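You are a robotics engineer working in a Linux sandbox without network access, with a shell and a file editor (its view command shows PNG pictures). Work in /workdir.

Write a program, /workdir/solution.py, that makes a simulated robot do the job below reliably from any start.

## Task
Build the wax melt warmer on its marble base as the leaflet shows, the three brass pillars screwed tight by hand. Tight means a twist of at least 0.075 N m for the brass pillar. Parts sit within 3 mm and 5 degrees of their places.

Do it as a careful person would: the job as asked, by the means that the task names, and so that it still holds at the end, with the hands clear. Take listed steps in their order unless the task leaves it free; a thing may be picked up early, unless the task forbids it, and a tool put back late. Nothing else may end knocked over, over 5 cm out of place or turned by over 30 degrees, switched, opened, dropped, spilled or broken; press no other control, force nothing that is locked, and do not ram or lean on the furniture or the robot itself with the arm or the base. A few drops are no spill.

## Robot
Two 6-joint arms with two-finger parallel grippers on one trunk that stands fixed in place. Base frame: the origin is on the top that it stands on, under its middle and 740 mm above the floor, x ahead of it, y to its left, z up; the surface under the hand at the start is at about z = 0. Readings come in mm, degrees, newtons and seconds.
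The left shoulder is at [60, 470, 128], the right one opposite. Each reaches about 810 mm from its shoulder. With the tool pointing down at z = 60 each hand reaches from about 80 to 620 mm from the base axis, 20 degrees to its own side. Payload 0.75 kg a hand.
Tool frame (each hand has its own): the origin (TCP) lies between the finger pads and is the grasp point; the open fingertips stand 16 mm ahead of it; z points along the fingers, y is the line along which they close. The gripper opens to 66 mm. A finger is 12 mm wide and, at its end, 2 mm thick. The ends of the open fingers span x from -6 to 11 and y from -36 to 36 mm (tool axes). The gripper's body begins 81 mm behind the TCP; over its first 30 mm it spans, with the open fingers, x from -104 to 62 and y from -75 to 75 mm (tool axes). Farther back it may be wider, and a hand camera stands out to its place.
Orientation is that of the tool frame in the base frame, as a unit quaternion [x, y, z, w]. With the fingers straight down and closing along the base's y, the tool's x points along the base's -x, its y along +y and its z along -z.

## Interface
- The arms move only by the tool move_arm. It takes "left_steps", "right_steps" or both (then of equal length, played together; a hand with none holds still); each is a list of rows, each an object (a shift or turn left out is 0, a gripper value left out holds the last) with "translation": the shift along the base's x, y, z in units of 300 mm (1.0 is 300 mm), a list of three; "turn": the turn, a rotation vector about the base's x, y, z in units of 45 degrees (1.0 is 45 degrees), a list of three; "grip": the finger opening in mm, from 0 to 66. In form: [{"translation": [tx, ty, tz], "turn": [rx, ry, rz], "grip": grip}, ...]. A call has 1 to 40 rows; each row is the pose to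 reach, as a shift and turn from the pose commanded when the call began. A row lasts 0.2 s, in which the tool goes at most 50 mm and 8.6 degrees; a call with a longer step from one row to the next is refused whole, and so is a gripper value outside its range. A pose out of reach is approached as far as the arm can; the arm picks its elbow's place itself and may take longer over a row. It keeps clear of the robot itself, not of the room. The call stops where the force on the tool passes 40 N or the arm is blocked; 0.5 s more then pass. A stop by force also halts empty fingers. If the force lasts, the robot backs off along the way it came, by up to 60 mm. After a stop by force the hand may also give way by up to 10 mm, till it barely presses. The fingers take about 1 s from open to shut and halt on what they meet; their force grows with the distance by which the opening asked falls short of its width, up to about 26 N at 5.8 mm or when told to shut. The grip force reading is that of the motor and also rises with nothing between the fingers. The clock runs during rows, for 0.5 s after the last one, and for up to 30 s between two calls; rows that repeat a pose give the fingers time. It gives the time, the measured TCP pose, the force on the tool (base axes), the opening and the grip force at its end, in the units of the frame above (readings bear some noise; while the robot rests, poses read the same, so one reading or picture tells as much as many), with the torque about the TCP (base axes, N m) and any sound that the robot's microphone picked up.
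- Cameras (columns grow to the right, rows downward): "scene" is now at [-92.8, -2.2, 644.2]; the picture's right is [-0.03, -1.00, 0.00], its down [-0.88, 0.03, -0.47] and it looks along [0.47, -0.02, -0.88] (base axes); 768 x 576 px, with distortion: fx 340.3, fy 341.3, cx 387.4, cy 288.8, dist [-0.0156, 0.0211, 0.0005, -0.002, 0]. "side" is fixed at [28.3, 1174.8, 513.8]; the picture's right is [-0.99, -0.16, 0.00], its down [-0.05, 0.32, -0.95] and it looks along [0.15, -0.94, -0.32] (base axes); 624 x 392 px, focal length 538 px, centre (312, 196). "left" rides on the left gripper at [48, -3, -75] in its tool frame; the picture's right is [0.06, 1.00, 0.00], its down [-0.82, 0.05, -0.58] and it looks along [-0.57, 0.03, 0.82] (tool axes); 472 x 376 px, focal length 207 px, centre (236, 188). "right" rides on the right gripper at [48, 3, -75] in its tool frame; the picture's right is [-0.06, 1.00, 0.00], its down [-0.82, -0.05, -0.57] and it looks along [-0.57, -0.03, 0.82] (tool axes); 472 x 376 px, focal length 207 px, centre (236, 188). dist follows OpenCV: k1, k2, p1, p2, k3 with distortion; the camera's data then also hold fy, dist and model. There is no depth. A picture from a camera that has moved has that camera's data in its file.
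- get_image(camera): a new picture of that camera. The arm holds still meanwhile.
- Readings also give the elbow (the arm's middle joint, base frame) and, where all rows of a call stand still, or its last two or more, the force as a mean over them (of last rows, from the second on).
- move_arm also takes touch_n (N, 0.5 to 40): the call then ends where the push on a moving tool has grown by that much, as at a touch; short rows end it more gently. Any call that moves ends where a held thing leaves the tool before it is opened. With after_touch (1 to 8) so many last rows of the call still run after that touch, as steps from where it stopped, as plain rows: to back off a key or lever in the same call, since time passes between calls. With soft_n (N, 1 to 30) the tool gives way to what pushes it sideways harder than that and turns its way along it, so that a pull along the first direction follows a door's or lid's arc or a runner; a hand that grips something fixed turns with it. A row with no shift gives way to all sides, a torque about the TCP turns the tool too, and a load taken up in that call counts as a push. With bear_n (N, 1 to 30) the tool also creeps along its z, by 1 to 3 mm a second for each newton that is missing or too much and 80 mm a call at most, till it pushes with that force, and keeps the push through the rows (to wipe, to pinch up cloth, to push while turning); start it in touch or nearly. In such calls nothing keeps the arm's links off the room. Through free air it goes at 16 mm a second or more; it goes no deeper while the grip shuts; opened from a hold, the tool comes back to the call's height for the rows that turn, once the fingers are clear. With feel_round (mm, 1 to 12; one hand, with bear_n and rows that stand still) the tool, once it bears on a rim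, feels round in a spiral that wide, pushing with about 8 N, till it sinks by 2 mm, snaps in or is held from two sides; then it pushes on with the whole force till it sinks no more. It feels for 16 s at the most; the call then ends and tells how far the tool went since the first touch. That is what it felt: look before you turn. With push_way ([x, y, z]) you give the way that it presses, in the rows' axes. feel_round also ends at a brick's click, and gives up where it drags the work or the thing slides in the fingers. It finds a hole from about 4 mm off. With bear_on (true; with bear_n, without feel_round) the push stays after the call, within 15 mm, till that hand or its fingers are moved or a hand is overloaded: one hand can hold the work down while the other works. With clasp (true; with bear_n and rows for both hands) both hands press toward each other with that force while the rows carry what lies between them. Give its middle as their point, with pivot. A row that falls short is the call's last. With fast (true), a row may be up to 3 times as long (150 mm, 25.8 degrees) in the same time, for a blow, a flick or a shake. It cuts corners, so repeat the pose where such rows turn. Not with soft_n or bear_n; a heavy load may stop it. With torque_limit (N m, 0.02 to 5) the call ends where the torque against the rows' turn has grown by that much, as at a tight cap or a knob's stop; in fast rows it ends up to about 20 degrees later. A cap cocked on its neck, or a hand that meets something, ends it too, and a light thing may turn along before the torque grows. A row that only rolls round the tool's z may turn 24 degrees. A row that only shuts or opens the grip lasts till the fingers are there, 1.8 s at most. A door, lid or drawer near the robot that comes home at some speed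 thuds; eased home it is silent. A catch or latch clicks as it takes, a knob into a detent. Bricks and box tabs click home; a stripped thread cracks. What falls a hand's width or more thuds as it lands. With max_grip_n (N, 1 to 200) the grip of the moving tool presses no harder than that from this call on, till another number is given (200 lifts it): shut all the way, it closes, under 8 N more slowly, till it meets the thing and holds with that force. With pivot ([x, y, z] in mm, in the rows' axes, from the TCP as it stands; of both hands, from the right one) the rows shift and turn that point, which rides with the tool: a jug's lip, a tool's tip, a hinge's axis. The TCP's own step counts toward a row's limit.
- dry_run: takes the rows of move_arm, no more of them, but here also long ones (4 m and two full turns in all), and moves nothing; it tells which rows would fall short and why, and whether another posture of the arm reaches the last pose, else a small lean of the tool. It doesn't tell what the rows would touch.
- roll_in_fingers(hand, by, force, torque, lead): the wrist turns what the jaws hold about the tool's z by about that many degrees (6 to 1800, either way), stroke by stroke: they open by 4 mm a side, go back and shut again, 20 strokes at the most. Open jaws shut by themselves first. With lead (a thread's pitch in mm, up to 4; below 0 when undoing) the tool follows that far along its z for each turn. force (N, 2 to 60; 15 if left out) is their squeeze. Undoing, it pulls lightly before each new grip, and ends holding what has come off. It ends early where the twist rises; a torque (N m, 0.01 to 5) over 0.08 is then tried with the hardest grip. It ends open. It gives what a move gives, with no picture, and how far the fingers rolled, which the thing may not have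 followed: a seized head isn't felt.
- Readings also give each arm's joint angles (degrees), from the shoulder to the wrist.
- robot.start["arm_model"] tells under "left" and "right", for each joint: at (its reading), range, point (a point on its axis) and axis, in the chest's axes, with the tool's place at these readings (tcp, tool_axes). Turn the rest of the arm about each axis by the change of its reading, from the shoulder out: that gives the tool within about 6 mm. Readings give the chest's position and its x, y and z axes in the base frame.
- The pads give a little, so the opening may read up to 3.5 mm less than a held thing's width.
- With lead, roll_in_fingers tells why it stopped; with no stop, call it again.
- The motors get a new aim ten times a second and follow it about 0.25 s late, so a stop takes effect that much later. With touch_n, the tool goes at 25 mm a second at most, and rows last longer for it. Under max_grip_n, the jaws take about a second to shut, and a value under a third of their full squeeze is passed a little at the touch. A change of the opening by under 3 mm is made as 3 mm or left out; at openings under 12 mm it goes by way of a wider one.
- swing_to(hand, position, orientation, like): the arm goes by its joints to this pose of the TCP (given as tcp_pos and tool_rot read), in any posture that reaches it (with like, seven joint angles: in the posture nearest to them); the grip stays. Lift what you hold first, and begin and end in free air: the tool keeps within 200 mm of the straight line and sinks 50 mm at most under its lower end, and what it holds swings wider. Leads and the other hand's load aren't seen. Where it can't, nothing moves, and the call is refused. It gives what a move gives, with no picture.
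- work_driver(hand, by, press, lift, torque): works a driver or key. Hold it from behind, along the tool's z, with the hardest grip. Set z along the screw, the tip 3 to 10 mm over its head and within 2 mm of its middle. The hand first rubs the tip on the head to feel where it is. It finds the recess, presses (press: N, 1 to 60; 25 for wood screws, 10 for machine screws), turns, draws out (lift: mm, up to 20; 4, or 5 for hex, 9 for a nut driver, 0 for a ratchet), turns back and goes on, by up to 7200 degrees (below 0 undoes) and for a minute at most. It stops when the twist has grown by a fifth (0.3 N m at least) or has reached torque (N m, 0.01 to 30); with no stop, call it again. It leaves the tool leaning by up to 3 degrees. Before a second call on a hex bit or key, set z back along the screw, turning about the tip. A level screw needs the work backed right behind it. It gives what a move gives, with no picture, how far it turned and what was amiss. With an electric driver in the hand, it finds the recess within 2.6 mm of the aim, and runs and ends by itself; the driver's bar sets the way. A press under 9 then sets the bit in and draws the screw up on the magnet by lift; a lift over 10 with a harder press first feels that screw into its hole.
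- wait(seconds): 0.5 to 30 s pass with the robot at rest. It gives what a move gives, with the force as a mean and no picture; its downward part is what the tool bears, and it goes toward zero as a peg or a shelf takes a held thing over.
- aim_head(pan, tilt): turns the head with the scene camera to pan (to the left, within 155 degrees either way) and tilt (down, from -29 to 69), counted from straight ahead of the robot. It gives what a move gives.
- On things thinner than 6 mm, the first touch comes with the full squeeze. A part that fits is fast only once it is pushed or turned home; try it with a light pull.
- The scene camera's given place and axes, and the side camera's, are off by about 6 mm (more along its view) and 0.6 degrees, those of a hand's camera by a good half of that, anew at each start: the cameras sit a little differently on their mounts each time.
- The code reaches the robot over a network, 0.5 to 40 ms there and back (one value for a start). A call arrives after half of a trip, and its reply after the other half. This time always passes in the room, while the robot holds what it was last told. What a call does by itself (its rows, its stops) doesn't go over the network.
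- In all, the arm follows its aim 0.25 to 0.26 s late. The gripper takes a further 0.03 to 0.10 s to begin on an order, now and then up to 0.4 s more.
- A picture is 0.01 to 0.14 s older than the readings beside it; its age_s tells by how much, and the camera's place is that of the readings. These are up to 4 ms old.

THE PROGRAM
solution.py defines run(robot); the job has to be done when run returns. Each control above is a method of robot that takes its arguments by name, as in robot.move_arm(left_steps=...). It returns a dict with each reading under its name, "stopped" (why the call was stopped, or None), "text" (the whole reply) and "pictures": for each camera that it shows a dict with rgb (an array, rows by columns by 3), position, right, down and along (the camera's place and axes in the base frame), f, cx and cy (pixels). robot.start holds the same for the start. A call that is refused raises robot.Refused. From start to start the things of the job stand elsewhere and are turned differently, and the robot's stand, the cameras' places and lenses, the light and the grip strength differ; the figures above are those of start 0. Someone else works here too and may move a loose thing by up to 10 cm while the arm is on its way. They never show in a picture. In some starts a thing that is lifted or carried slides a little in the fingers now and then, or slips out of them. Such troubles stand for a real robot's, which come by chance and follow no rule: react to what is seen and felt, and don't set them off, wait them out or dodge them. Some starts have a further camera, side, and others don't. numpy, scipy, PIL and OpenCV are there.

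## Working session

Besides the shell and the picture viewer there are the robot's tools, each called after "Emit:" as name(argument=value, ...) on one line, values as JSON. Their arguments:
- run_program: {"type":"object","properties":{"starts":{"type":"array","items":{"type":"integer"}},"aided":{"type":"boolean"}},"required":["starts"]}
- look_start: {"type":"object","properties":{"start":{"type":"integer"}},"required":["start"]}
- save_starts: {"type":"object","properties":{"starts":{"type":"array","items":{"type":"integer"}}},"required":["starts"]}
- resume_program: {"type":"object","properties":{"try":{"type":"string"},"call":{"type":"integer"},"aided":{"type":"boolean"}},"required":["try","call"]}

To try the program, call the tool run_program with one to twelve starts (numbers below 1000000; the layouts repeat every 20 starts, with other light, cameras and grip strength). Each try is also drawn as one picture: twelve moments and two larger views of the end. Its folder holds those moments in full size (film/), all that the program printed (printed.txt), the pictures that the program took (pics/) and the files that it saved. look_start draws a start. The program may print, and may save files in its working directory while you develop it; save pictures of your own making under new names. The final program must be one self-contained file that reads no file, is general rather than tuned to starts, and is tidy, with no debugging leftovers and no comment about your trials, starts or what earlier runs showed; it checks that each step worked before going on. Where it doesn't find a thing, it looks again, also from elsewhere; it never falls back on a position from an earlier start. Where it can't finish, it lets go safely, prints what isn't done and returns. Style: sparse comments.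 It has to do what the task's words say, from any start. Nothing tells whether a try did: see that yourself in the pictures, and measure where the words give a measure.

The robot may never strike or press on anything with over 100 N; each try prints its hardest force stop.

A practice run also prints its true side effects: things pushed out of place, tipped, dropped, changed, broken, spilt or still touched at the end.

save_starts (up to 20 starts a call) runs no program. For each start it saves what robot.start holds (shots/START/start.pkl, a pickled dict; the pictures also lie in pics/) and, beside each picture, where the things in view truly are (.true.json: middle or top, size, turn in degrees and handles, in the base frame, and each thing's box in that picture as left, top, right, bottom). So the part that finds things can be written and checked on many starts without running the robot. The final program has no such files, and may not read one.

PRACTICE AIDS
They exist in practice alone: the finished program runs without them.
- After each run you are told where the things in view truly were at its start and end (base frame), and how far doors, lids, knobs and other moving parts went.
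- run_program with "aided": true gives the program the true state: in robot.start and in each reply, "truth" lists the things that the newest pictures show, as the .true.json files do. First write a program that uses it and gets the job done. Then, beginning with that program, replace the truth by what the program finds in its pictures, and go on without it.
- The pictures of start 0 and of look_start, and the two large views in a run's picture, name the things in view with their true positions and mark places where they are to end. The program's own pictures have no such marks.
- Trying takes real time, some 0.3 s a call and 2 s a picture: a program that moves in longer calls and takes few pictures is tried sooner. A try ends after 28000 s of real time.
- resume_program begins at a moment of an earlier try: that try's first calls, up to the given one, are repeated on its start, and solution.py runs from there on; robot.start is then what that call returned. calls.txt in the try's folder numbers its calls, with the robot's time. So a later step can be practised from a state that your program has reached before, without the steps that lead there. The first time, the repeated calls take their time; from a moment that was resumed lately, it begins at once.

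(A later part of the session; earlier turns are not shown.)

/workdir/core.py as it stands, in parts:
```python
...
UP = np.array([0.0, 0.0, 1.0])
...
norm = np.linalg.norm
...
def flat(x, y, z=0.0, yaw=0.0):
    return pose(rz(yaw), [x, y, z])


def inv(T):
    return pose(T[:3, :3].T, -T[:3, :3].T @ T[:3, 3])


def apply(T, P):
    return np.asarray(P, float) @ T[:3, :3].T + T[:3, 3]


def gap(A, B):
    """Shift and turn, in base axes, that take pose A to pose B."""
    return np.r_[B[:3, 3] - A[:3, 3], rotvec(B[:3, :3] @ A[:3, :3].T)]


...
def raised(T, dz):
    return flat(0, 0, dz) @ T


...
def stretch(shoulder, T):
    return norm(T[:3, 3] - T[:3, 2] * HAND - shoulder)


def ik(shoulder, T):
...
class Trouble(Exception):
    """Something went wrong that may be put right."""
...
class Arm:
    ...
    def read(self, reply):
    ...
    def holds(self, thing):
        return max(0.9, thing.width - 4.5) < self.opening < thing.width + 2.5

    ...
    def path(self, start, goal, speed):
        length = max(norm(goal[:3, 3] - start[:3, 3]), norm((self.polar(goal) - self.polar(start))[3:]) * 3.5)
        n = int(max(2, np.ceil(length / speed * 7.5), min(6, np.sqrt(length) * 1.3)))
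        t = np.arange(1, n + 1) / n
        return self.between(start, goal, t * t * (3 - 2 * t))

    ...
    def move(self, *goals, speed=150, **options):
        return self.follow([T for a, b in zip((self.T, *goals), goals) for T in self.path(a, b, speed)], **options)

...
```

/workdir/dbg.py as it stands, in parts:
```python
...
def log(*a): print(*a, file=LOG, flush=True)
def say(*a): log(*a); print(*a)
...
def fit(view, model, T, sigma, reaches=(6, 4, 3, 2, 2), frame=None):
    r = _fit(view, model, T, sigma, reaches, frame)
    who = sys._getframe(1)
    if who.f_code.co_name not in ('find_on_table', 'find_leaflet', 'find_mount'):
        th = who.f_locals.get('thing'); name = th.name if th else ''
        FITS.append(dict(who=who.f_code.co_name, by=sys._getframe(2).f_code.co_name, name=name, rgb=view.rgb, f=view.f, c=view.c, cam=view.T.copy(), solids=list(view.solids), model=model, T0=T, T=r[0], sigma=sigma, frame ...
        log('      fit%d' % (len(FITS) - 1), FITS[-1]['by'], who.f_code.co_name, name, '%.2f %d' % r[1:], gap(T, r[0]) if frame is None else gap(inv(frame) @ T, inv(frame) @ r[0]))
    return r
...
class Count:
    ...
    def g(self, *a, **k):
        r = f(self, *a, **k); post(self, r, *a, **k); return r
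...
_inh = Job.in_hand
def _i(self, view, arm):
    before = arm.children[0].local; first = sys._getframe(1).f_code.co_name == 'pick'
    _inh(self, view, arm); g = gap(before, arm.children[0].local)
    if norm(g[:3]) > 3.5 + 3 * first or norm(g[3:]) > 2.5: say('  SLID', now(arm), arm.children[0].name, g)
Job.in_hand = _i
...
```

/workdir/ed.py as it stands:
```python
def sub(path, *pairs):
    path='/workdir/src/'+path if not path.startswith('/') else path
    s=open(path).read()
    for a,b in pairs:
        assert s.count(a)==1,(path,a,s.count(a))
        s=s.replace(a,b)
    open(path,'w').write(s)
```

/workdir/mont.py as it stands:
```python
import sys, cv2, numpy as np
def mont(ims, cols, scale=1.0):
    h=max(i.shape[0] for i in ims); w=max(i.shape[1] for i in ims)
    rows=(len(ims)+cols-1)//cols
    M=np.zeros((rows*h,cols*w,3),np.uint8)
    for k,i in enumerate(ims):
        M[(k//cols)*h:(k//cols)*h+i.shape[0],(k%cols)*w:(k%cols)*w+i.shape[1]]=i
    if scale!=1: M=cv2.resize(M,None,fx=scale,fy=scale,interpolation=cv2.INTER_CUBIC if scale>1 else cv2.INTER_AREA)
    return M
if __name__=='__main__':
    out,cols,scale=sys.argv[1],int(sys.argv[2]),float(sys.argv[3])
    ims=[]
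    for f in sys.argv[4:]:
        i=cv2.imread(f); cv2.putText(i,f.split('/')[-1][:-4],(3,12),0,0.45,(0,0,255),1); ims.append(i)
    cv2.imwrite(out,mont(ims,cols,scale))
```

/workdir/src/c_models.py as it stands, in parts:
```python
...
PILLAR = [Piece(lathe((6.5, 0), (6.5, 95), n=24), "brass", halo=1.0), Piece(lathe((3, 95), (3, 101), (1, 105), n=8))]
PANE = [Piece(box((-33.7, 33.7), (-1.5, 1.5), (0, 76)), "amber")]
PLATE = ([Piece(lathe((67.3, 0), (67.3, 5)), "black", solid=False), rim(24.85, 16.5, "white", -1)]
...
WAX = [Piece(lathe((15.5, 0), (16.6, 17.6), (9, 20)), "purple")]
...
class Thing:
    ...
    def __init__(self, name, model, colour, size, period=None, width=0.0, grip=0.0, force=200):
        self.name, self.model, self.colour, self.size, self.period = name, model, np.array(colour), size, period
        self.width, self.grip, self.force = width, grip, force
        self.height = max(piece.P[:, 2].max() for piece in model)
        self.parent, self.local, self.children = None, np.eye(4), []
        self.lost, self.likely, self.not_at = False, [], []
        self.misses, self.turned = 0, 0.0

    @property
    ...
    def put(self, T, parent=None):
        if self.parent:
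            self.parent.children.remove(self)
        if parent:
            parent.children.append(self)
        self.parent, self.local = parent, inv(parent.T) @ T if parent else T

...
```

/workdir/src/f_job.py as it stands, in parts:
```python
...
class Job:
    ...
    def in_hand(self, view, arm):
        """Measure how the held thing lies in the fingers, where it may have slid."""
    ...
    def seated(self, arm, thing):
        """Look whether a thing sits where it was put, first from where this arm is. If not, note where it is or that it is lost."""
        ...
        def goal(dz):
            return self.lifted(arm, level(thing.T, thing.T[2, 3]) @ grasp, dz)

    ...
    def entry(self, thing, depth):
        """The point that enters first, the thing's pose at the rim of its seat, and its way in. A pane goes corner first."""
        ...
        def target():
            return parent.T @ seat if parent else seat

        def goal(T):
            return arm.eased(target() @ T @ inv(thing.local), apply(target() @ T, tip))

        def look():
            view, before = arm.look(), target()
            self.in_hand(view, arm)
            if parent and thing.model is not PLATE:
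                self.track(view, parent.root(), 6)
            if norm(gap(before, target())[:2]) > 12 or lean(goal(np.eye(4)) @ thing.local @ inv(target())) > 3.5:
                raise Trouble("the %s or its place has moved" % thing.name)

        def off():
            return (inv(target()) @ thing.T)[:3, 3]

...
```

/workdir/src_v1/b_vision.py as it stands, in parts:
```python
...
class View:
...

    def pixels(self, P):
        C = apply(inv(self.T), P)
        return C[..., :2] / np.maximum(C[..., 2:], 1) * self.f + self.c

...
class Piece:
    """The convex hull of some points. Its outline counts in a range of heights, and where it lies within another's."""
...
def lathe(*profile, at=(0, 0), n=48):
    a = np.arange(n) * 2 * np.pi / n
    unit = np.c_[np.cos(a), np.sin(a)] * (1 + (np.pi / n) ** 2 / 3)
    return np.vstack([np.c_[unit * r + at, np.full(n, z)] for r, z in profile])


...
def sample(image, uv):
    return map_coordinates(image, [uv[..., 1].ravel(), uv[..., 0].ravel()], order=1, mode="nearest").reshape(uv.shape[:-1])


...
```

```bash
cd /workdir && sed -n 1,310p src/f_job.py
```

```text
# ---- The job ----

TRACKING = (3, 3, 3, 0.6, 0.6, 2)


class Room:
    """Distances from balls to groups of convex pieces."""

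    def __init__(self, groups):
        planes = [piece.planes @ inv(T) for group in groups for piece, T in group]
        self.planes = np.vstack(planes)
        self.pieces, self.groups = (np.cumsum([0] + [len(p) for p in parts[:-1]]) for parts in (planes, groups))

    def gaps(self, T, balls):
        d = apply(T, balls[:, :3]) @ self.planes[:, :3].T + self.planes[:, 3]
        return np.minimum.reduceat((np.maximum.reduceat(d, self.pieces, axis=1) - balls[:, 3:]).min(0), self.groups)


def level(T, z=0.0):
    return flat(T[0, 3], T[1, 3], z, heading(T[:, 0]))


def grasp_of(height, direction, tilt, aside=2.4):
    """The tool in a thing's frame. The pads' middle lies a little aside of the tool's axis."""
    R = rz(direction) @ ry(-tilt) @ DOWN
    return pose(R, UP * (height - 10 + 0.08 * tilt) - R @ [aside, 0, 10])


def turns(seat, step):
    return [seat @ flat(0, 0, 0, a) for a in range(0, 360, step)]


def vacant(parent, seats):
    return [seat for seat in seats if all(norm(gap(seat, thing.local)[:2]) > 10 for thing in parent.children)]


def open_width(thing):
    return min(66.0, thing.width + (10 if thing.model is WAX and thing.parent else 18))


class Job:
    def __init__(self, robot):
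        self.robot = robot
        self.arms = [Arm(robot, "left"), Arm(robot, "right")]
        self.things = make_things()
        self.base = self.things["base"]
        self.all = [thing for root in self.things.values() for thing in root.family()]
        self.fixed, self.head_shift = solids(ROBOT, np.eye(4)), np.zeros(3)
        self.leaflet = None

    # -- Looking --

    def groups(self, skip=()):
        known = [thing for thing in self.all if thing not in skip and not thing.root().lost and not thing.lost]
        return [self.fixed, solids(LEAFLET, self.leaflet)] + [solids(thing.model, thing.T) for thing in known]

    def nearest(self, point):
        return min(self.arms, key=lambda arm: norm(arm.shoulder - point))

    def head_view(self):
        for arm in self.arms:
            self.park(arm)
        view = View(self.robot.get_image(camera="scene")["pictures"]["scene"])
        view.T[:3, 3] += self.head_shift
        return view

    def survey(self):
        """Find all things on the table with the head camera."""
        view = self.head_view()
        self.leaflet = find_leaflet(view)
        for thing in self.things.values():
            thing.lost = True
        for thing in self.things.values():
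            view.solids = sum(self.groups(), [])
            score, T = find_on_table(view, thing)
            if score > 0.2:
                thing.lost = False
                thing.put(level(T))

    def overviews(self, near):
        yield self.head_view()
        for spot in [np.clip(near, [160, -400, 0], [500, 400, 0])] + [np.array([x, y, 0]) for y in (0, 280, -280) for x in (220, 420)]:
            arm = self.nearest(spot)
            self.travel(arm, self.viewpoint(arm, spot, distance=200))
            yield arm.look()

    def find(self, thing):
        """Look for a lost thing in the seats near where it was, then on the table from several places."""
        last = thing.T
        for parent, seat in thing.likely:
            if parent and norm(gap(last, parent.T @ seat)[:2]) < 50:
                thing.put(parent.T @ seat, parent)
                self.seated(None, thing)
                if not thing.lost:
                    return
        thing.likely, best = [], (0.0, None)
        thing.put(level(last))
        for view in self.overviews(last[:3, 3]):
            view.solids = view.solids + sum(self.groups(), [])
            best = max(best, find_on_table(view, thing), key=lambda found: found[0])
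            if best[0] > 0.45:
                break
        if best[0] < 0.15:
            raise Failure("the %s is not to be found" % thing.name)
        thing.lost = False
        thing.put(level(best[1]))

    def sight(self, view, thing, radius, sigma=(5, 5, 1, 0.4, 0.4, 3)):
        """Look for a standing thing, with what is on it, near where it was; if it is there, note its pose."""
        own, model = view.solids, thing.assembly()
        view.solids = own + sum(self.groups(thing.family())[2:], [])
        T = thing.T if thing.parent else level(thing.T)
        if radius:
            _, T = search(view, model, T, radius, 2 + radius / 40, range(-8, 9, 4) if thing.period else [0], blur=2)
        if radius and thing.model is PLATE:
            _, T = search(view, model, T, 2, 2, range(-60, 60, 2))
        T, share, count = fit(view, model, T, np.multiply(sigma, [1, 1, 1, 1, 1, 1 if thing.period else 0.01]), (10, 7, 5, 3, 2, 2))
        view.solids = own
        if share < 0.55 or count < 20:
            return False
        thing.put(T, thing.parent)
        return True

    def track(self, view, root, radius, sigma=TRACKING):
        """Sight a thing that stands on the table; if it is gone, it is lost."""
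        if not (self.sight(view, root, radius, sigma) or (radius < 45 and self.sight(view, root, 45))):
            root.lost = True
            root.not_at.append(root.T[:2, 3])
            raise Trouble("the %s is not where it was" % root.name)

    def in_hand(self, view, arm):
        """Measure how the held thing lies in the fingers, where it may have slid."""
        thing, frame, best = arm.children[0], arm.T @ flat(0, 0, 8), (0.35, None)
        if not arm.holds(thing):
            raise Trouble("the %s has left the fingers" % thing.name)
        for z, turn in ((0, 0), (6, 0), (0, 6), (0, -6), (6, 6), (6, -6), (12, 0), (0, 14), (0, -14)):
            start = frame @ pose(ry(turn), UP * z) @ inv(frame) @ thing.T
            T, share, count = fit(view, thing.model, start, [1, 0.5, 3, 0.4, 2.5, 0.4], (12, 8, 5, 3, 2, 2), frame)
            if share > best[0] + 0.12 and count > 15:
                best = (share, T)
            if best[0] > 0.75:
                break
        if best[1] is not None:
            thing.put(best[1], arm)

    def seated(self, arm, thing):
        """Look whether a thing sits where it was put, first from where this arm is. If not, note where it is or that it is lost."""
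        seat, parent, middle = thing.local, thing.parent, flat(0, 0, thing.height / 2)
        for yaw in [None] * bool(arm) + [0, 70, -70]:
            if yaw is not None:
                arm = self.nearest(thing.T[:3, 3])
                self.travel(arm, self.viewpoint(arm, (thing.T @ middle)[:3, 3], yaw))
            view, thing.lost = arm.look(), False
            if parent:
                thing.put(thing.T)
                self.sight(view, parent.root(), 0 if yaw is None else 12, TRACKING)
                thing.put(parent.T @ seat, parent)
            if self.sight(view, thing, 0, (2, 2, 2, 2, 2, 2)) or self.sight(view, thing, 20, (4, 4, 5, 5, 5, 4)):
                off = gap(seat @ middle, thing.local @ middle)
                good = norm(off[:2]) < (2.3 if thing.model is WAX else 4) and abs(off[2]) < 3.5 and norm(off[3:5]) < 4
                if not parent or (yaw is not None and not good):
                    return not parent
                thing.local = seat
                if good:
                    return True
        thing.lost = True
        return False

    def viewpoint(self, arm, point, yaw=0.0, back=10.0, distance=120.0):
        """A free pose from which the hand's camera sees this point."""
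        room, balls = Room(self.groups(arm.children)), self.balls(arm)
        for distance in np.arange(distance, distance + 130, 15):
            T = arm.aim(point, yaw)
            T = arm.eased(T @ pose(np.eye(3), [back, 0, -distance]), point)
            if room.gaps(T, balls).min() > 20:
                break
        return T

    def calibrate(self):
        sightings, miss = [], np.inf
        for arm in self.arms:
            arm.offset, arm.mount = np.zeros(6), arm.finger_mount
        for arm in self.arms:
            count = 0
            for yaw, back, distance in ((0, 10, 170), (-80, 10, 130), (80, 10, 130), (0, 110, 130), (0, 0, 110)):
                self.travel(arm, self.viewpoint(arm, apply(self.base.T, UP * DECK), yaw, back, distance))
                view, known = arm.look(), self.base.T
                if self.sight(view, self.base, 25 if count else 60, (20, 20, 20, 5, 5, 5)):
                    sightings.append((arm, arm.q, inv(view.T) @ self.base.T))
                    (known, miss), count = calibrate(self.arms, sightings), count + 1
                self.base.put(known)
            if count < 3 or miss > 6:
                raise Trouble("the hands' cameras could not be tuned on the base")

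    # -- Moving about --

    def balls(self, arm, opening=None):
        balls = hand_balls(arm.opening if opening is None else opening)
        for thing in arm.children:
            P = np.vstack([piece.P[::1 + len(piece.P) // 24] for piece in thing.model] + [np.outer(range(0, int(thing.height), 15), UP)])
            balls = np.vstack([balls, np.c_[apply(thing.local, P), np.full(len(P), 1.0)]])
        return balls

    def lifted(self, arm, T, dz):
        """T raised; where that is out of reach, tilted about the lowest point of the hand or of what it holds."""
        T = raised(T, dz)
        return arm.eased(T, apply(T, arm.children[0].local[:3, 3] if arm.children else [0, 0, 16]))

    def travel(self, arm, goal, **options):
        for other in self.arms:
            if other is not arm:
                self.park(other)
        self.cross(arm, goal, **options)

    def cross(self, arm, goal, **options):
        """Up, across at the least height that clears everything, and down."""
        if arm.adrift:
            arm.anchor()
        start, room, balls = arm.T, Room(self.groups(arm.children)), self.balls(arm, max(arm.opening, options.get("grip", 0)))
        low = norm(gap(start, goal)[:2]) < 60 or (arm.children and not any(thing.lost for thing in self.all))
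        routes = []
        for z in range(40 if low else 140, 340, 20):
            a, b = (self.lifted(arm, T, z - T[2, 3]) if z > T[2, 3] + 4 else T for T in (start, goal))
            legs = [(start, a), (b, goal)]
            worst = min(room.gaps(T, balls).min() for T in arm.between(a, b, np.linspace(0, 1, 25)))
            ends = min(room.gaps(T, balls).min() for leg in legs for T in arm.between(*leg, [0.25, 0.5, 0.75]))
            routes.append((min(worst, ends + 15), [T for T in (a, b) if T is not start and T is not goal]))
            if worst > 20:
                break
        arm.move(*max(routes, key=lambda route: route[0])[1], goal, speed=130 if arm.children else 200, **options)

    def park(self, arm):
        goal = arm.aim(arm.shoulder + [230, arm.sign * 20, 130])
        if arm.parked:
            return
        if self.leaflet is None:
            arm.anchor()
            arm.move(goal, speed=200)
        else:
            self.cross(arm, goal)
        arm.parked = True

    def recover(self):
        """Note what has left the fingers, and get clear after a stop."""
        for arm in self.arms:
            for thing in arm.children:
                if not arm.holds(thing):
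                    thing.put(level(thing.T))
                    thing.lost = True
            with suppress(Trouble):
                if arm.shut and not arm.children:
                    arm.grip(min(66, arm.opening + 10))
                if arm.adrift:
                    arm.move(self.lifted(arm, arm.T, 40), speed=60, free=False)

    def persist(self, action, tries):
        for _ in range(tries):
            try:
                for thing in self.all:
                    if thing.lost:
                        self.find(thing)
                return action()
            except (Trouble, self.robot.Refused) as trouble:
                why = str(trouble)
                self.recover()
        raise Failure(why)

    # -- Choosing an arm and a grasp --

    def effort(self, arm, thing, T, lift, room, balls):
        """What speaks against this tool pose with a straight lift from it; infinite if it cannot be."""
        if not (arm.reaches(T) and arm.reaches(raised(T, lift))):
            return np.inf
        gaps = np.min([room.gaps(raised(T, dz), balls) for dz in (0, 20, 40)], 0)
        if gaps.min() < (6 if thing.model is PANE else 1):
            return np.inf
        roll = abs(ik(arm.shoulder, T)[5])
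        return (np.maximum(0, 16 - gaps) ** 2).sum() * 0.2 + 0.05 * roll + max(0, stretch(arm.shoulder, raised(T, lift)) - 585) * 0.3

    def grasps(self, thing):
        """Each way (effort, arm, grasp) to take a thing."""
        if thing.parent in self.arms:
            yield 0, thing.parent, inv(thing.local)
            return
        room, balls = Room(self.groups([thing, thing.parent])), hand_balls(open_width(thing))
        for tilt in (8, 14, 20) if thing.model is PANE else (0, 8, 15, 22, 30, 38):
            for arm in self.arms:
                for direction in (0, 180) if thing.period == 180 else np.arange(0, 360, 15) - heading(thing.T[:, 0]):
                    grasp = grasp_of(thing.grip, direction, tilt)
                    T = level(thing.T, thing.T[2, 3]) @ grasp
                    yield tilt + self.effort(arm, thing, T, 22 if thing.parent else 10, room, balls), arm, grasp

    def plan(self, thing, parent, seats):
        """The best (effort, arm, grasp, seat) to take a thing to one of these seats on its parent, or on the table."""
        room, balls = Room(self.groups([thing, parent])), hand_balls(min(66, thing.width + 6))
        best, known = (np.inf, None, None, None), {}
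        for taking, arm, grasp in self.grasps(thing):
            for seat in seats if taking < best[0] else ():
                T = (parent.T @ seat if parent else seat) @ grasp
                key = (arm, *T.round(1).flat)
                if key not in known:
                    known[key] = self.effort(arm, thing, T, 16, room, balls)
                if taking + known[key] < best[0]:
                    best = (taking + known[key], arm, grasp, seat)
        return best

    # -- Taking and setting down --
```

```bash
cd /workdir && sed -n 310,620p src/f_job.py
```

```text
    def approach(self, arm, thing, grasp, opening):
        """Bring the open fingers round a thing."""
        planned, clear = thing.T, thing.height - apply(grasp, UP * 16)[2] + 8

        def goal(dz):
            return self.lifted(arm, level(thing.T, thing.T[2, 3]) @ grasp, dz)

        for radius in (45, 12, 12):
            self.travel(arm, goal(clear + 18), grip=opening)
            before = thing.T
            self.track(arm.look(), thing.root(), radius, (5, 5, 1, 0.4, 0.4, 3))
            moved = gap(planned, thing.T)
            if norm(moved[:3]) > 15 or abs(moved[5]) > 8:
                raise Trouble("the %s has moved" % thing.name)
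            if norm(gap(before, thing.T)[:2]) < 4:
                break
        if opening < thing.width + 12:
            arm.move(goal(clear), speed=70)
            arm.settle(goal(clear), apply(goal(clear), UP * 16), 1.0, 3)
        arm.move(goal(10), goal(0), speed=70)
        arm.settle(goal(0), apply(goal(0), UP * 8), 1.0, 4)

    def withdraw(self, arm, thing):
        arm.grip(min(66, thing.width + (6 if thing.model is WAX else 8)))
        arm.move(self.lifted(arm, arm.T, thing.T[2, 3] + thing.height - arm.T[2, 3] + 42), speed=70)

    def pick(self, arm, thing, grasp):
        self.approach(arm, thing, grasp, open_width(thing))
        arm.grip(0, thing.force)
        thing.likely, thing.misses = [(thing.parent, thing.local)], 0
        if not arm.holds(thing):
            arm.grip(open_width(thing))
            arm.move(self.lifted(arm, arm.T, 40), speed=70)
            thing.lost = True
            raise Trouble("the fingers missed the %s" % thing.name)
        aside = apply(inv(arm.T) @ thing.T, UP * thing.grip)[1]
        thing.put(nudge(thing.T, np.r_[-arm.T[:3, 1] * aside, 0, 0, 0]), arm)
        arm.move(raised(arm.T, 22), speed=50, free=False)
        self.in_hand(arm.look(), arm)

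    def entry(self, thing, depth):
        """The point that enters first, the thing's pose at the rim of its seat, and its way in. A pane goes corner first."""
        if thing.model is not PANE:
            return np.zeros(3), flat(0, 0, depth), []
        side = np.sign(thing.local[0, 0])
        corner = np.array([side * 33.7, 0, 0])
        leaning = pose(ry(5 * side), corner) @ flat(*-corner)
        return corner, flat(-4 * side, 0, depth) @ leaning, [flat(-4 * side, 0, depth - 5) @ leaning,
                                                            flat(1.5 * side, 0, depth - 5) @ leaning, flat(side, 0, depth - 7)]

    def place(self, arm, thing, parent, seat, depth):
        """Lower the held thing into its seat, which is that deep; lift and aim anew while it stays on the rim."""
        def target():
            return parent.T @ seat if parent else seat

        def goal(T):
            return arm.eased(target() @ T @ inv(thing.local), apply(target() @ T, tip))

        def look():
            view, before = arm.look(), target()
            self.in_hand(view, arm)
            if parent and thing.model is not PLATE:
                self.track(view, parent.root(), 6)
            if norm(gap(before, target())[:2]) > 12 or lean(goal(np.eye(4)) @ thing.local @ inv(target())) > 3.5:
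                raise Trouble("the %s or its place has moved" % thing.name)

        def off():
            return (inv(target()) @ thing.T)[:3, 3]

        thing.likely, thing.misses = [(parent, seat)] + thing.likely[-1:], thing.misses + 1
        tip, rim, way = self.entry(thing, depth)
        self.travel(arm, goal(raised(rim, 22)))
        look()
        for aside in ((0, 0), (0, 0), (0, 0), (0, 1.5), (0, -1.5), (1.5, 0), (-1.5, 0)):
            arm.move(goal(raised(rim, 8)), speed=50)
            look()
            over = flat(*aside, 3) @ rim
            arm.move(goal(over), speed=50)
            arm.settle(goal(over), apply(target() @ over, tip), 0.7, 3)
            for dz in (-3, -7, -11) if depth > 2 else (0, -2, -5):
                arm.move(*(goal(flat(*aside) @ T) for T in way * (dz == -3) + [flat(0, 0, dz)]), speed=25, free=False)
                down = off()[2] < max(1.5, 0.3 * depth)
                if down or off()[2] > depth - 1.5 > 1:
                    break
            if down and thing.model is WAX:
                look()
                down = norm(off()[:2]) < 1.3
            if down and arm.holds(thing):
                return thing.put(target(), parent)
        raise Trouble("the %s does not go in" % thing.name)

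    def bring(self, things, parent, seats, depth, tries=14, direct=False):
        """Take one of these things to one of these seats. A pillar on its stud stays in the fingers."""
        def attempt():
            for thing in things:
                if thing.parent is parent and any(np.allclose(thing.local, seat) for seat in seats):
                    return thing
            (_, arm, grasp, seat), thing = min(((self.plan(t, parent, seats), t) for t in things), key=lambda r: r[0][0])
            if not direct and (arm is None or (thing.parent is arm and thing.misses > 2)):
                things[:] = [self.relay(things, parent, seats)]
                raise Trouble("the %s needs another grasp" % thing.name)
            if arm is None:
                raise Trouble("the %s is out of reach" % thing.name)
            if thing.parent is not arm:
                if thing.model is PLATE and parent:
                    self.travel(arm, self.lifted(arm, parent.T @ seat @ grasp, 35))
                    self.track(arm.look(), parent, 12)
                self.pick(arm, thing, grasp)
            things[:] = [thing]
            self.place(arm, thing, parent, seat, depth)
            if thing.model is not PILLAR or parent is not self.base:
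                self.withdraw(arm, thing)
                if not self.seated(arm, thing):
                    raise Trouble("the %s does not sit right" % thing.name)
            return thing

        return self.persist(attempt, tries)

    def stations(self, thing):
        """Where a thing can be put down between two grasps, as (parent, seats, depth)."""
        block, stand = self.things["block"], self.things["stand"]
        if thing.model is PILLAR:
            return [(block, turns(seat, 15), HOLE_DEPTH) for seat in vacant(block, HOLES)]
        if thing.model is PANE:
            return [(rack, turns(seat, 180), depth) for rack, seats, depth in ((self.base, CHANNELS, CHANNEL_DEPTH), (stand, SLOTS, SLOT_DEPTH))
                    for seat in vacant(rack, seats)]
        return self.free_spots(thing)

    def free_spots(self, thing):
        spots = [flat(x, y) for x in range(160, 450, 40) for y in range(-200, 210, 40)]
        room, ball = Room(self.groups([thing])), np.array([[0, 0, 10, thing.size]])
        return [(None, turns(T, 30), 2) for T in sorted(spots, key=lambda T: 0.1 * abs(T[1, 3]) - min(60, room.gaps(T, ball).min()))[:6]]

    def relay(self, things, parent, seats):
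        """Put one of these things down where a hand can take it on to one of these seats."""
        best = (np.inf, None, None)
        for thing in things:
            home = thing.T, thing.parent
            for station in self.stations(thing):
                there, _, _, seat = self.plan(thing, *station[:2])
                if seat is not None:
                    thing.put(station[0].T @ seat if station[0] else seat, station[0])
                    onward = self.plan(thing, parent, seats)[0]
                    best = min(best, (there + onward + 50 * (station[0] is not self.base), thing, station), key=lambda r: r[0])
                    thing.put(*home)
        if best[1] is None:
            raise Failure("the %s is out of reach" % things[0].name)
        return self.bring([best[1]], *best[2], tries=8, direct=True)

    # -- Screwing --

    def stroke(self, pillar, arm, tilt):
        """The longest clockwise run of directions in which this arm can hold the pillar."""
        room, balls = Room(self.groups([pillar, self.base])), hand_balls(24)
        foot, best, run = flat(*pillar.T[:3, 3]), [], []
        for direction in arm.azimuth(foot[:3, 3]) + np.arange(150, -151, -5):
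            T = foot @ grasp_of(SCREW_GRIP, direction, tilt)
            run = run + [direction] if arm.reaches(T, 1) and room.gaps(T, balls).min() > 6 else []
            best = max(best, run, key=len)
        return best

    def screw(self, pillar):
        """Run a pillar down in strokes until it seats, twist it as hard as the fingers can, and test the twist."""
        def grasp(direction):
            return grasp_of(SCREW_GRIP, direction, tilt, 2.4 if tilt else 1.5)

        def hold(direction):
            return flat(*pillar.T[:3, 3]) @ grasp(direction)

        holder = next((arm for arm in self.arms if arm.shut), None)
        options = [(self.stroke(pillar, arm, tilt), arm, tilt) for arm in self.arms for tilt in (0, 10, 18, 26, 34)]
        run, arm, tilt = max(options, key=lambda o: len(o[0]) * (0.3 if o[2] else 1) - 0.2 * o[2] + 3 * (o[1] is holder))
        if len(run) < 8:
            raise Failure("a pillar is out of reach for screwing")
        if arm is not holder:
            if holder:
                self.withdraw(holder, pillar)
            self.approach(arm, pillar, flat(0, 0, 0, -heading(pillar.T[:, 0])) @ grasp(run[0]), 30)
        stage, test, early = 0, 0.09, 0
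        for _ in range(45):
            sweep, step, limit = ((300, 15, 0.05), (30, 5, 0.14), (30, 5, test))[stage]
            now = run[0] + wrap(heading(-arm.T[:, 0]) - run[0] + 150) - 150
            first = min(run[0], max(now, run[-1] + sweep))
            last = max(run[-1], first - sweep)
            arm.grip(24)
            if not tilt and lean(arm.T) < 2:
                arm.roll(arm.command[5] + now - first)
            else:
                arm.move(hold(first), speed=110)
            self.sight(arm.look(), self.base, 4, TRACKING)
            miss = gap(arm.T, hold(first))
            if norm(miss[:2]) > 1.2 or abs(miss[2]) > 5 or norm(miss[3:5]) > 1.2:
                arm.move(hold(first), speed=60)
                arm.settle(hold(first), hold(first)[:3, 3], 0.9, 3)
            arm.relax(0.4, grip=0, max_grip_n=200)
            if arm.opening > pillar.width:
                arm.grip(0)
            if not arm.holds(pillar):
                pillar.lost = True
                raise Trouble("the fingers missed the pillar")
            begun = heading(-arm.T[:, 0])
            if tilt:
                poses = [hold(d) for d in np.linspace(first, last, int((first - last) / min(step, 7)) + 2)[1:]]
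                felt = not arm.follow(poses, free=False, torque_limit=limit)
            else:
                felt = not arm.roll(arm.command[5] + first - last, step, torque_limit=limit)
            pillar.turned += wrap(begun - heading(-arm.T[:, 0]) - 150) + 150
            pillar.local = flat(*pillar.local[:2, 3], DECK + max(0, 3 - pillar.turned / 360))
            if stage == 2 and felt:
                self.withdraw(arm, pillar)
                if not self.seated(arm, pillar):
                    raise Trouble("a pillar does not sit right")
                return
            if stage == 2:
                stage, test = 0, max(0.078, test - 0.006)
            elif stage == 0 and felt and pillar.turned < 900 and early < 4:
                early += 1
            elif felt or stage == 1:
                stage += 1
        raise Trouble("a pillar does not get tight")

    # -- The steps --

    def prepare(self):
        """Find the things, and tune the hands' cameras and the head's on the base."""
        self.head_shift = np.zeros(3)
        self.survey()
        if self.base.lost:
            self.find(self.base)
        self.calibrate()
        base = self.base.T
        self.survey()
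        shift = gap(self.base.T, base)[:3]
        if self.base.lost or norm(shift) > 45:
            raise Trouble("the base has moved")
        for thing in self.things.values():
            thing.put(base if thing is self.base else flat(*shift) @ thing.T)
        self.head_shift, self.leaflet = shift, flat(*shift) @ self.leaflet

    def stack(self, name, below, z, depth):
        thing = self.things[name]
        self.bring([thing], self.things[below], turns(flat(0, 0, z), thing.period or 15), depth)

    def fill(self, model, seats, step, depth):
        """Bring a loose thing of this kind to the vacant seat on the base that is hardest to reach."""
        loose = [thing for thing in self.all if thing.model is model and thing.parent is not self.base]
        seat = max(vacant(self.base, seats), key=lambda s: min(self.plan(t, self.base, turns(s, step))[0] for t in loose))
        return self.bring(loose, self.base, turns(seat, step), depth)

    def add_pillar(self):
        pillar = self.fill(PILLAR, STUDS, 15, STUD_DEPTH)
        seat = pillar.local

        def attempt():
            if pillar.parent is not self.base:
                self.bring([pillar], self.base, turns(seat, 15), STUD_DEPTH)
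            self.screw(pillar)

        self.persist(attempt, 5)

    def steps(self):
        return ([("finding the parts", lambda: self.persist(self.prepare, 4)),
                 ("the teal holder in the brass ring", lambda: self.stack("holder", "base", DECK, 5.5)),
                 ("the night light in the holder", lambda: self.stack("light", "holder", 19, 7))]
                + [("pillar %d screwed tight" % n, self.add_pillar) for n in (1, 2, 3)]
                + [("pane %d in its channel" % n, lambda: self.fill(PANE, CHANNELS, 180, CHANNEL_DEPTH)) for n in (1, 2, 3)]
                + [("the top plate on the pins", lambda: self.stack("plate", "base", DECK + 95, 10)),
                   ("the dish on the collar", lambda: self.stack("dish", "plate", 11, 6)),
                   ("the wax melt in the dish", lambda: self.stack("wax", "dish", 11, 2))])

    def finish(self):
        """Put down whatever is still held, and take the hands away."""
        for thing in self.all:
            thing.lost = False
        for arm in self.arms:
            for thing in list(arm.children):
                for station in self.stations(thing) + self.free_spots(thing):
                    if arm.children:
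                        with suppress(Failure):
                            self.bring([thing], *station, tries=1, direct=True)
            with suppress(Failure):
                self.persist(lambda: self.park(arm), 3)


def run(robot):
    job = Job(robot)
    steps = job.steps()
    try:
        while steps:
            steps[0][1]()
            steps.pop(0)
    except Failure as failure:
        print("Stopped because %s. Not done: %s." % (failure, "; ".join(name for name, _ in steps)))
    job.finish()
```

```bash
cd /workdir && cat t35.py; echo ------; cat t34.py; echo -----; cat dev.py; ls runs | tail -30; ls runs/024_start25
```

```text
from dev import *
import os
if not os.path.exists('/tmp/pan.pkl'):
  E=[]
  for run in ['024_start27','018_start0','018_start18']+['020_start%d'%s for s in (4,5,6,7,8,9)]:
    F=loadfits(run); last=None
    for i,e in enumerate(F):
        if e['who']=='in_hand' and e['name']=='amber pane' and e['rgb'] is not last:
            last=e['rgb']; first=F[i-1]['name']=='pane stand' or F[i-1]['sigma'][0]==5
            if first: L0=inv(e['frame'])@e['T0']; n=0
            n+=1
            if n<4: E.append((run[-2:]+':%d'%i,e,L0,first))
  pickle.dump(E,open('/tmp/pan.pkl','wb'))
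def G(x,b=0.8):
    g=np.log(cv2.GaussianBlur(x.astype(np.float32),(0,0),b).mean(2)+12); return np.hypot(*np.gradient(g))**0.5
def test(E,S,f):
  out=[]
  for lab,e,L0,first in E:
    v=e['view']; T=e['frame']@L0
    if first: ref=sample(f(v),v.pixels(apply(T,S))); continue
    B=f(v); dz=np.arange(-4,12.1,0.25)
    c=np.array([np.corrcoef(ref,sample(B,v.pixels(apply(T,S-d*UP))))[0,1] for d in dz])
    i=np.argmax(c); out.append((lab,dz[i],c[i],c[abs(dz-dz[i])>1.5].max()))
  print(' | '.join('%s %.1f(%.2f/%.2f)'%o for o in out if abs(o[1])>0.3),'|| margin',np.percentile([o[2]-o[3] for o in out],[0,10,50]).round(2),'peak',np.percentile([o[2] for o in out],[0,10,50]).round(2),len(out))
E=pickle.load(open('/tmp/pan.pkl','rb'))
xs=np.arange(27,39,0.4)
for f in (lambda v:G(v.rgb), lambda v:np.hypot(*np.gradient(v.tint('amber')))**0.5, lambda v:v.tint('amber')):
    test(E,box(np.r_[-xs,xs],(-1.5,-.75,0,.75,1.5),(76,)),f)
E=pickle.load(open('/tmp/pil.pkl','rb'))
test(E,lathe(*[(r,z) for z in range(86,105) for r in (1,2.5,4,5.5) if r<3 or z<96],n=10),lambda v:G(v.rgb))
------
from dev import *
E=pickle.load(open('/tmp/pil.pkl','rb'))
np.set_printoptions(precision=2)
def G(x,b=0.8):
    g=np.log(cv2.GaussianBlur(x.astype(np.float32),(0,0),b).mean(2)+12); return np.hypot(*np.gradient(g))**0.5
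out=[]
for lab,e,L0,first in E:
    v=e['view']; T=e['frame']@L0
    if first:
        A=G(v.rgb); side=v.T[:3,0]; 
        S=np.array([[y,z] for z in np.arange(85,106,0.5) for y in np.arange(-6,6.1,0.5) if z<97 or abs(y)<3])
        ref=sample(A,v.pixels(apply(T,np.outer(S[:,1],UP))+np.outer(S[:,0],side))); continue
    B=G(v.rgb); dz=np.arange(-4,12.1,0.25); side=v.T[:3,0]
    c=np.array([np.corrcoef(ref,sample(B,v.pixels(apply(T,np.outer(S[:,1]-d,UP))+np.outer(S[:,0],side))))[0,1] for d in dz])
    i=np.argmax(c); out.append('%s %.1f(%.2f/%.2f)'%(lab,dz[i],c[i],c[abs(dz-dz[i])>1.5].max()))
print(' | '.join(out))
-----
from core import *
import pickle, json, glob, time
from mont import mont
np.set_printoptions(suppress=True,linewidth=200,precision=2)
def draw(view, items, k=3, crop=True, pad=15, flip=True, label=None):
    im = cv2.resize(view.rgb[..., ::-1], None, fx=k, fy=k, interpolation=cv2.INTER_CUBIC)
    U=[]
    for model,T in items:
        for p,P,n in outline(view, model, T):
            for u in view.pixels(apply(T,P)):
                cv2.circle(im, tuple(((u + .5) * k - .5).round().astype(int).tolist()), 1 if k>1.5 else 0, (255, 0, 0) if p.tint not in('black','teal','purple') else (0,0,255), -1); U.append(u)
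    if crop and U:
        U=np.array(U); a=(np.maximum((U.min(0)-pad)*k,0)).astype(int); b=((U.max(0)+pad)*k).astype(int)
        im=im[a[1]:b[1],a[0]:b[0]]
    im=np.ascontiguousarray(im[::-1, ::-1] if flip else im)
    if label: cv2.putText(im,label,(3,12),0,0.45,(0,0,255),1)
    return im
class Fake:
    def __init__(s,st): s.start=st
def start(s): return pickle.load(open(f'shots/{s}/start.pkl','rb'))
def truth(s):
    out=[]
    for f in glob.glob(f'shots/{s}/pics/000_*.true.json'):
        for t in json.load(open(f))['things']:
            if not any(o['name']==t['name'] and o['centre']==t['centre'] for o in out): out.append(t)
    return out
def loadfits(run):
    import gzip
    F=pickle.load(gzip.open(glob.glob(f'runs/{run}*/fits.pkl.gz')[0]))
    memo={}
    def pc(d):
        if id(d) not in memo:
            p=Piece.__new__(Piece); p.__dict__.update(d); memo[id(d)]=p
        return memo[id(d)]
    for e in F:
        v=View.__new__(View); v.rgb,v.f,v.c,v.T,v.maps=e['rgb'],e['f'],e['c'],e['cam'],{}
        v.solids=[(pc(p),T) for p,T in e['solids']]; e['view']=v; e['model']=[pc(p) for p in e['model']]
    return F
def show(run,idx,cols=4,k=2,crop=True,out='v/a.png',scale=1,pad=25):
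    F=loadfits(run) if isinstance(run,str) else run
    cv2.imwrite(out,mont([draw(F[i]['view'],[(F[i]['model'],F[i]['T'])],k=k,crop=crop,pad=pad,label=f"{i} {F[i]['who']} {F[i]['share']:.2f}") for i in idx],cols,scale))
005_start1
006_start0
007_start0
007_start2
008_start0
009_start0
010_start0
011_start0
012_start0
013_start0
014_start0
015_start0
016_start0
017_start0
018_start0
018_start18
019_start18
020_start4
020_start5
020_start6
020_start7
020_start8
020_start9
021_start7
022_start12
023_start8
024_start25
024_start27
024_start28
024_start32
calls.txt
ck_1.pkl
ck_2.pkl
ck_3.pkl
film
film.png
fits.pkl.gz
log.txt
moves.pkl
pics
printed.txt
solution.py
```

```bash
cd /workdir && cat > /tmp/e.py <<'EOF'
import sys; sys.path.insert(0,'/workdir')
from ed import sub
sub('b_vision.py',
('''    def pixels(self, P):
''','''    def relief(self, P):
        """How sharply the brightness changes at these points."""
        logs = np.log(cv2.GaussianBlur(self.rgb.astype(np.float32), (0, 0), 0.8).mean(2) + 12)
        return sample(np.hypot(*np.gradient(logs)) ** 0.5, self.pixels(P))

    def pixels(self, P):
'''))
sub('c_models.py',
('''PANE = [Piece(''','''CROWN = lathe(*[(r, z) for z in range(86, 105) for r in (1, 2.5, 4, 5.5) if r < 3 or z < 96], n=10)
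PANE = [Piece('''),
('''        self.misses, self.turned = 0, 0.0
''','''        self.misses, self.turned, self.crown = 0, 0.0, None
'''))
s=open('/workdir/src/f_job.py').read()
a=s.index('    def in_hand('); b=s.index('    def seated(')
s=s[:a]+'''    def in_hand(self, view, arm, pressed):
        """Measure how the held thing lies in the fingers, where it may have slid, or turned if it was pressed on."""
        thing, frame, best = arm.children[0], arm.T @ flat(0, 0, 8), (15, None)
        if not arm.holds(thing):
            raise Trouble("the %s has left the fingers" % thing.name)
        starts, sigma = (0, 4), [1, 0.5, 2.5, 0.4, 3 if pressed else 1.2, 0.4]
        if thing.model is PILLAR:
            (taken, marks), slides = thing.crown, np.arange(-4, 16, 0.25)
            reliefs = view.relief(apply(arm.T @ taken, CROWN - slides[:, None, None] * UP))
            likeness = np.corrcoef(marks, reliefs)[0, 1:]
            if likeness.max() > 0.45:
                thing.local = thing.local @ flat(0, 0, -slides[likeness.argmax()] - (inv(taken) @ thing.local)[2, 3])
            starts, sigma[2] = [0], 0.3
        for z in starts:
            T, share, count = fit(view, thing.model, raised(thing.T, -z), sigma, (12, 8, 5, 3, 2, 2), frame)
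            if share > 0.35 and count > 1.05 * best[0]:
                best = (count, T)
        if best[1] is not None:
            thing.put(best[1], arm)

'''+s[b:]
open('/workdir/src/f_job.py','w').write(s)
sub('f_job.py',
('''        arm.move(raised(arm.T, 22), speed=50, free=False)
        self.in_hand(arm.look(), arm)
''','''        if thing.model is PILLAR:
            thing.crown = thing.local, arm.look().relief(apply(thing.T, CROWN))
        arm.move(raised(arm.T, 22), speed=50, free=False)
        if not arm.holds(thing):
            raise Trouble("the %s has left the fingers" % thing.name)
'''),
('''        def look():
            view, before = arm.look(), target()
            self.in_hand(view, arm)
''','''        def look(pressed):
            view, before = arm.look(), target()
            self.in_hand(view, arm, pressed)
'''),
('''        look()
        for aside in ((0, 0), (0, 0), (0, 0), (0, 1.5), (0, -1.5), (1.5, 0), (-1.5, 0)):
            arm.move(goal(raised(rim, 8)), speed=50)
            look()
''','''        look(thing.misses > 1)
        for again, aside in enumerate(((0, 0), (0, 0), (0, 0), (0, 1.5), (0, -1.5), (1.5, 0), (-1.5, 0))):
            arm.move(goal(raised(rim, 8)), speed=50)
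            look(again)
'''),
('''            for dz in (-3, -7, -11) if depth > 2 else (0, -2, -5):
                arm.move(*(goal(flat(*aside) @ T) for T in way * (dz == -3) + [flat(0, 0, dz)]), speed=25, free=False)
                down = off()[2] < max(1.5, 0.3 * depth)
                if down or off()[2] > depth - 1.5 > 1:
                    break
            if down and thing.model is WAX:
                look()
                down = norm(off()[:2]) < 1.3
''','''            for dz, left in presses:
                arm.move(*(goal(flat(*aside) @ T) for T in way * (dz == -3) + [flat(0, 0, dz)]), speed=25, free=False)
                down = off()[2] < left
                if down or off()[2] > depth - 1 > 1:
                    break
            if down and thing.model in (WAX, PILLAR):
                look(False)
                down = norm(off()[:2]) < (1.3 if thing.model is WAX else 2) and off()[2] < 3.5
'''),
('''        tip, rim, way = self.entry(thing, depth)
''','''        tip, rim, way = self.entry(thing, depth)
        presses = [(-3, 0.3 * depth), (-7, depth - 2.5 if thing.height < 30 else depth / 2)] if depth > 2 else [(0, 1.5), (-2, 1.5), (-5, 3)]
'''),
('''        roll = abs(ik(arm.shoulder, T)[5])
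        return (np.maximum(0, 16 - gaps) ** 2).sum() * 0.2 + 0.05 * roll + max(0, stretch(arm.shoulder, raised(T, lift)) - 585) * 0.3
''','''        roll, far = abs(ik(arm.shoulder, T)[5]), max(0, stretch(arm.shoulder, raised(T, lift)) - 540)
        return (np.maximum(0, 16 - gaps) ** 2).sum() * 0.2 + 0.05 * roll + 0.15 * far + 0.01 * max(0, far - 20) ** 2
'''))
sub('/workdir/dbg.py',
('''def _i(self, view, arm):
    before = arm.children[0].local; first = sys._getframe(1).f_code.co_name == 'pick'
    _inh(self, view, arm); g = gap(before, arm.children[0].local)
    if norm(g[:3]) > 3.5 + 3 * first or norm(g[3:]) > 2.5: say(''','''def _i(self, view, arm, pressed):
    t = arm.children[0]; before = t.local
    if t.model is PILLAR:
        sl = np.arange(-4, 16, 0.25); c = np.corrcoef(t.crown[1], view.relief(apply(arm.T @ t.crown[0], CROWN - sl[:, None, None] * UP)))[0, 1:]
        log('      crown %.2f %.2f/%.2f' % (sl[c.argmax()], c.max(), c[abs(sl - sl[c.argmax()]) > 1.5].max()))
    _inh(self, view, arm, pressed); g = gap(before, t.local)
    if norm(g[:3]) > 3 or norm(g[3:]) > 2.5: say('''))
EOF
python /tmp/e.py && ./build.sh dbg.py && python -c "import solution" && cat t8.py
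```

```text
from dev import *
import sys
NAMES={'marble warmer base':'base','pane stand':'stand','pillar block':'block','black top plate':'plate','teal tealight holder':'holder','red night light':'light','white melt dish':'dish','purple wax melt':'wax'}
def truejob(s):
    J=Job(Fake(start(s)))
    for t in truth(s):
        n=NAMES.get(t['name'])
        if n: J.things[n].put(flat(t['centre'][0]+3,t['centre'][1],0,t['yaw']+(0 if n in('stand','block') else 90)))
        if t['name']=='warmer leaflet': J.leaflet=flat(*t['centre'][:2],0,t['yaw']+90)@flat(-98,0)
    if J.leaflet is None: J.leaflet=find_leaflet(View(start(s)['pictures']['scene']))
    for n,t in J.things.items():
        if not t.T[:3,3].any():
            P=[x for x in truth(s) if x['name']=='brass pillar']
            v=View(start(s)['pictures']['scene']); v.solids=J.fixed; sc,T=find_on_table(v,t); t.put(level(T))
    return J
def turns(seat,step=15): return [seat@flat(0,0,0,a) for a in range(0,360,step)]
def f(r): return '%s%2.0f(%.0f)'%(r[1].side[0],lean(r[2]),r[0]) if r[1] else '---'
if __name__=='__main__':
  for s in range(20):
    J=truejob(s); T=J.things; out=[]; t0=time.time()
    for n,par,z in (('holder','base',18),('light','holder',19)):
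        out.append(n[0]+':'+f(J.plan(T[n],turns(flat(0,0,z)),T[par]))); T[n].put(T[par].T@flat(0,0,z),T[par])
    out.append('| P')
    for a in THIRDS:
        S=flat(*rz(a)[:2,0]*56,21)
        r=min(((J.plan(p,turns(S),J.base),p) for p in T['block'].children),key=lambda r:r[0][0])
        d=min(norm(apply(J.base.T@S,[0,0,0])[:2]-arm.shoulder[:2]) for arm in J.arms)
        out.append(f(r[0])+'/%.0f'%d); r[1].put(J.base.T@raised(S,-3),J.base)
    out.append('| G')
    for a in THIRDS:
        S=flat(*rz(a+60)[:2,0]*39,20,a+150)
        r=min(((J.plan(p,turns(S,180),J.base),p) for p in T['stand'].children),key=lambda r:r[0][0])
        out.append(f(r[0])); r[1].put(J.base.T@S,J.base)
    out.append('|')
    for n,par,z,st in (('plate','base',113,120),('dish','plate',10.5,15),('wax','dish',9.5,15)):
        out.append(n[0]+':'+f(J.plan(T[n],turns(flat(0,0,z),st),T[par]))); T[n].put(T[par].T@flat(0,0,z),T[par])
    print('%2d'%s,' '.join(out),'%.0fs'%(time.time()-t0))
```

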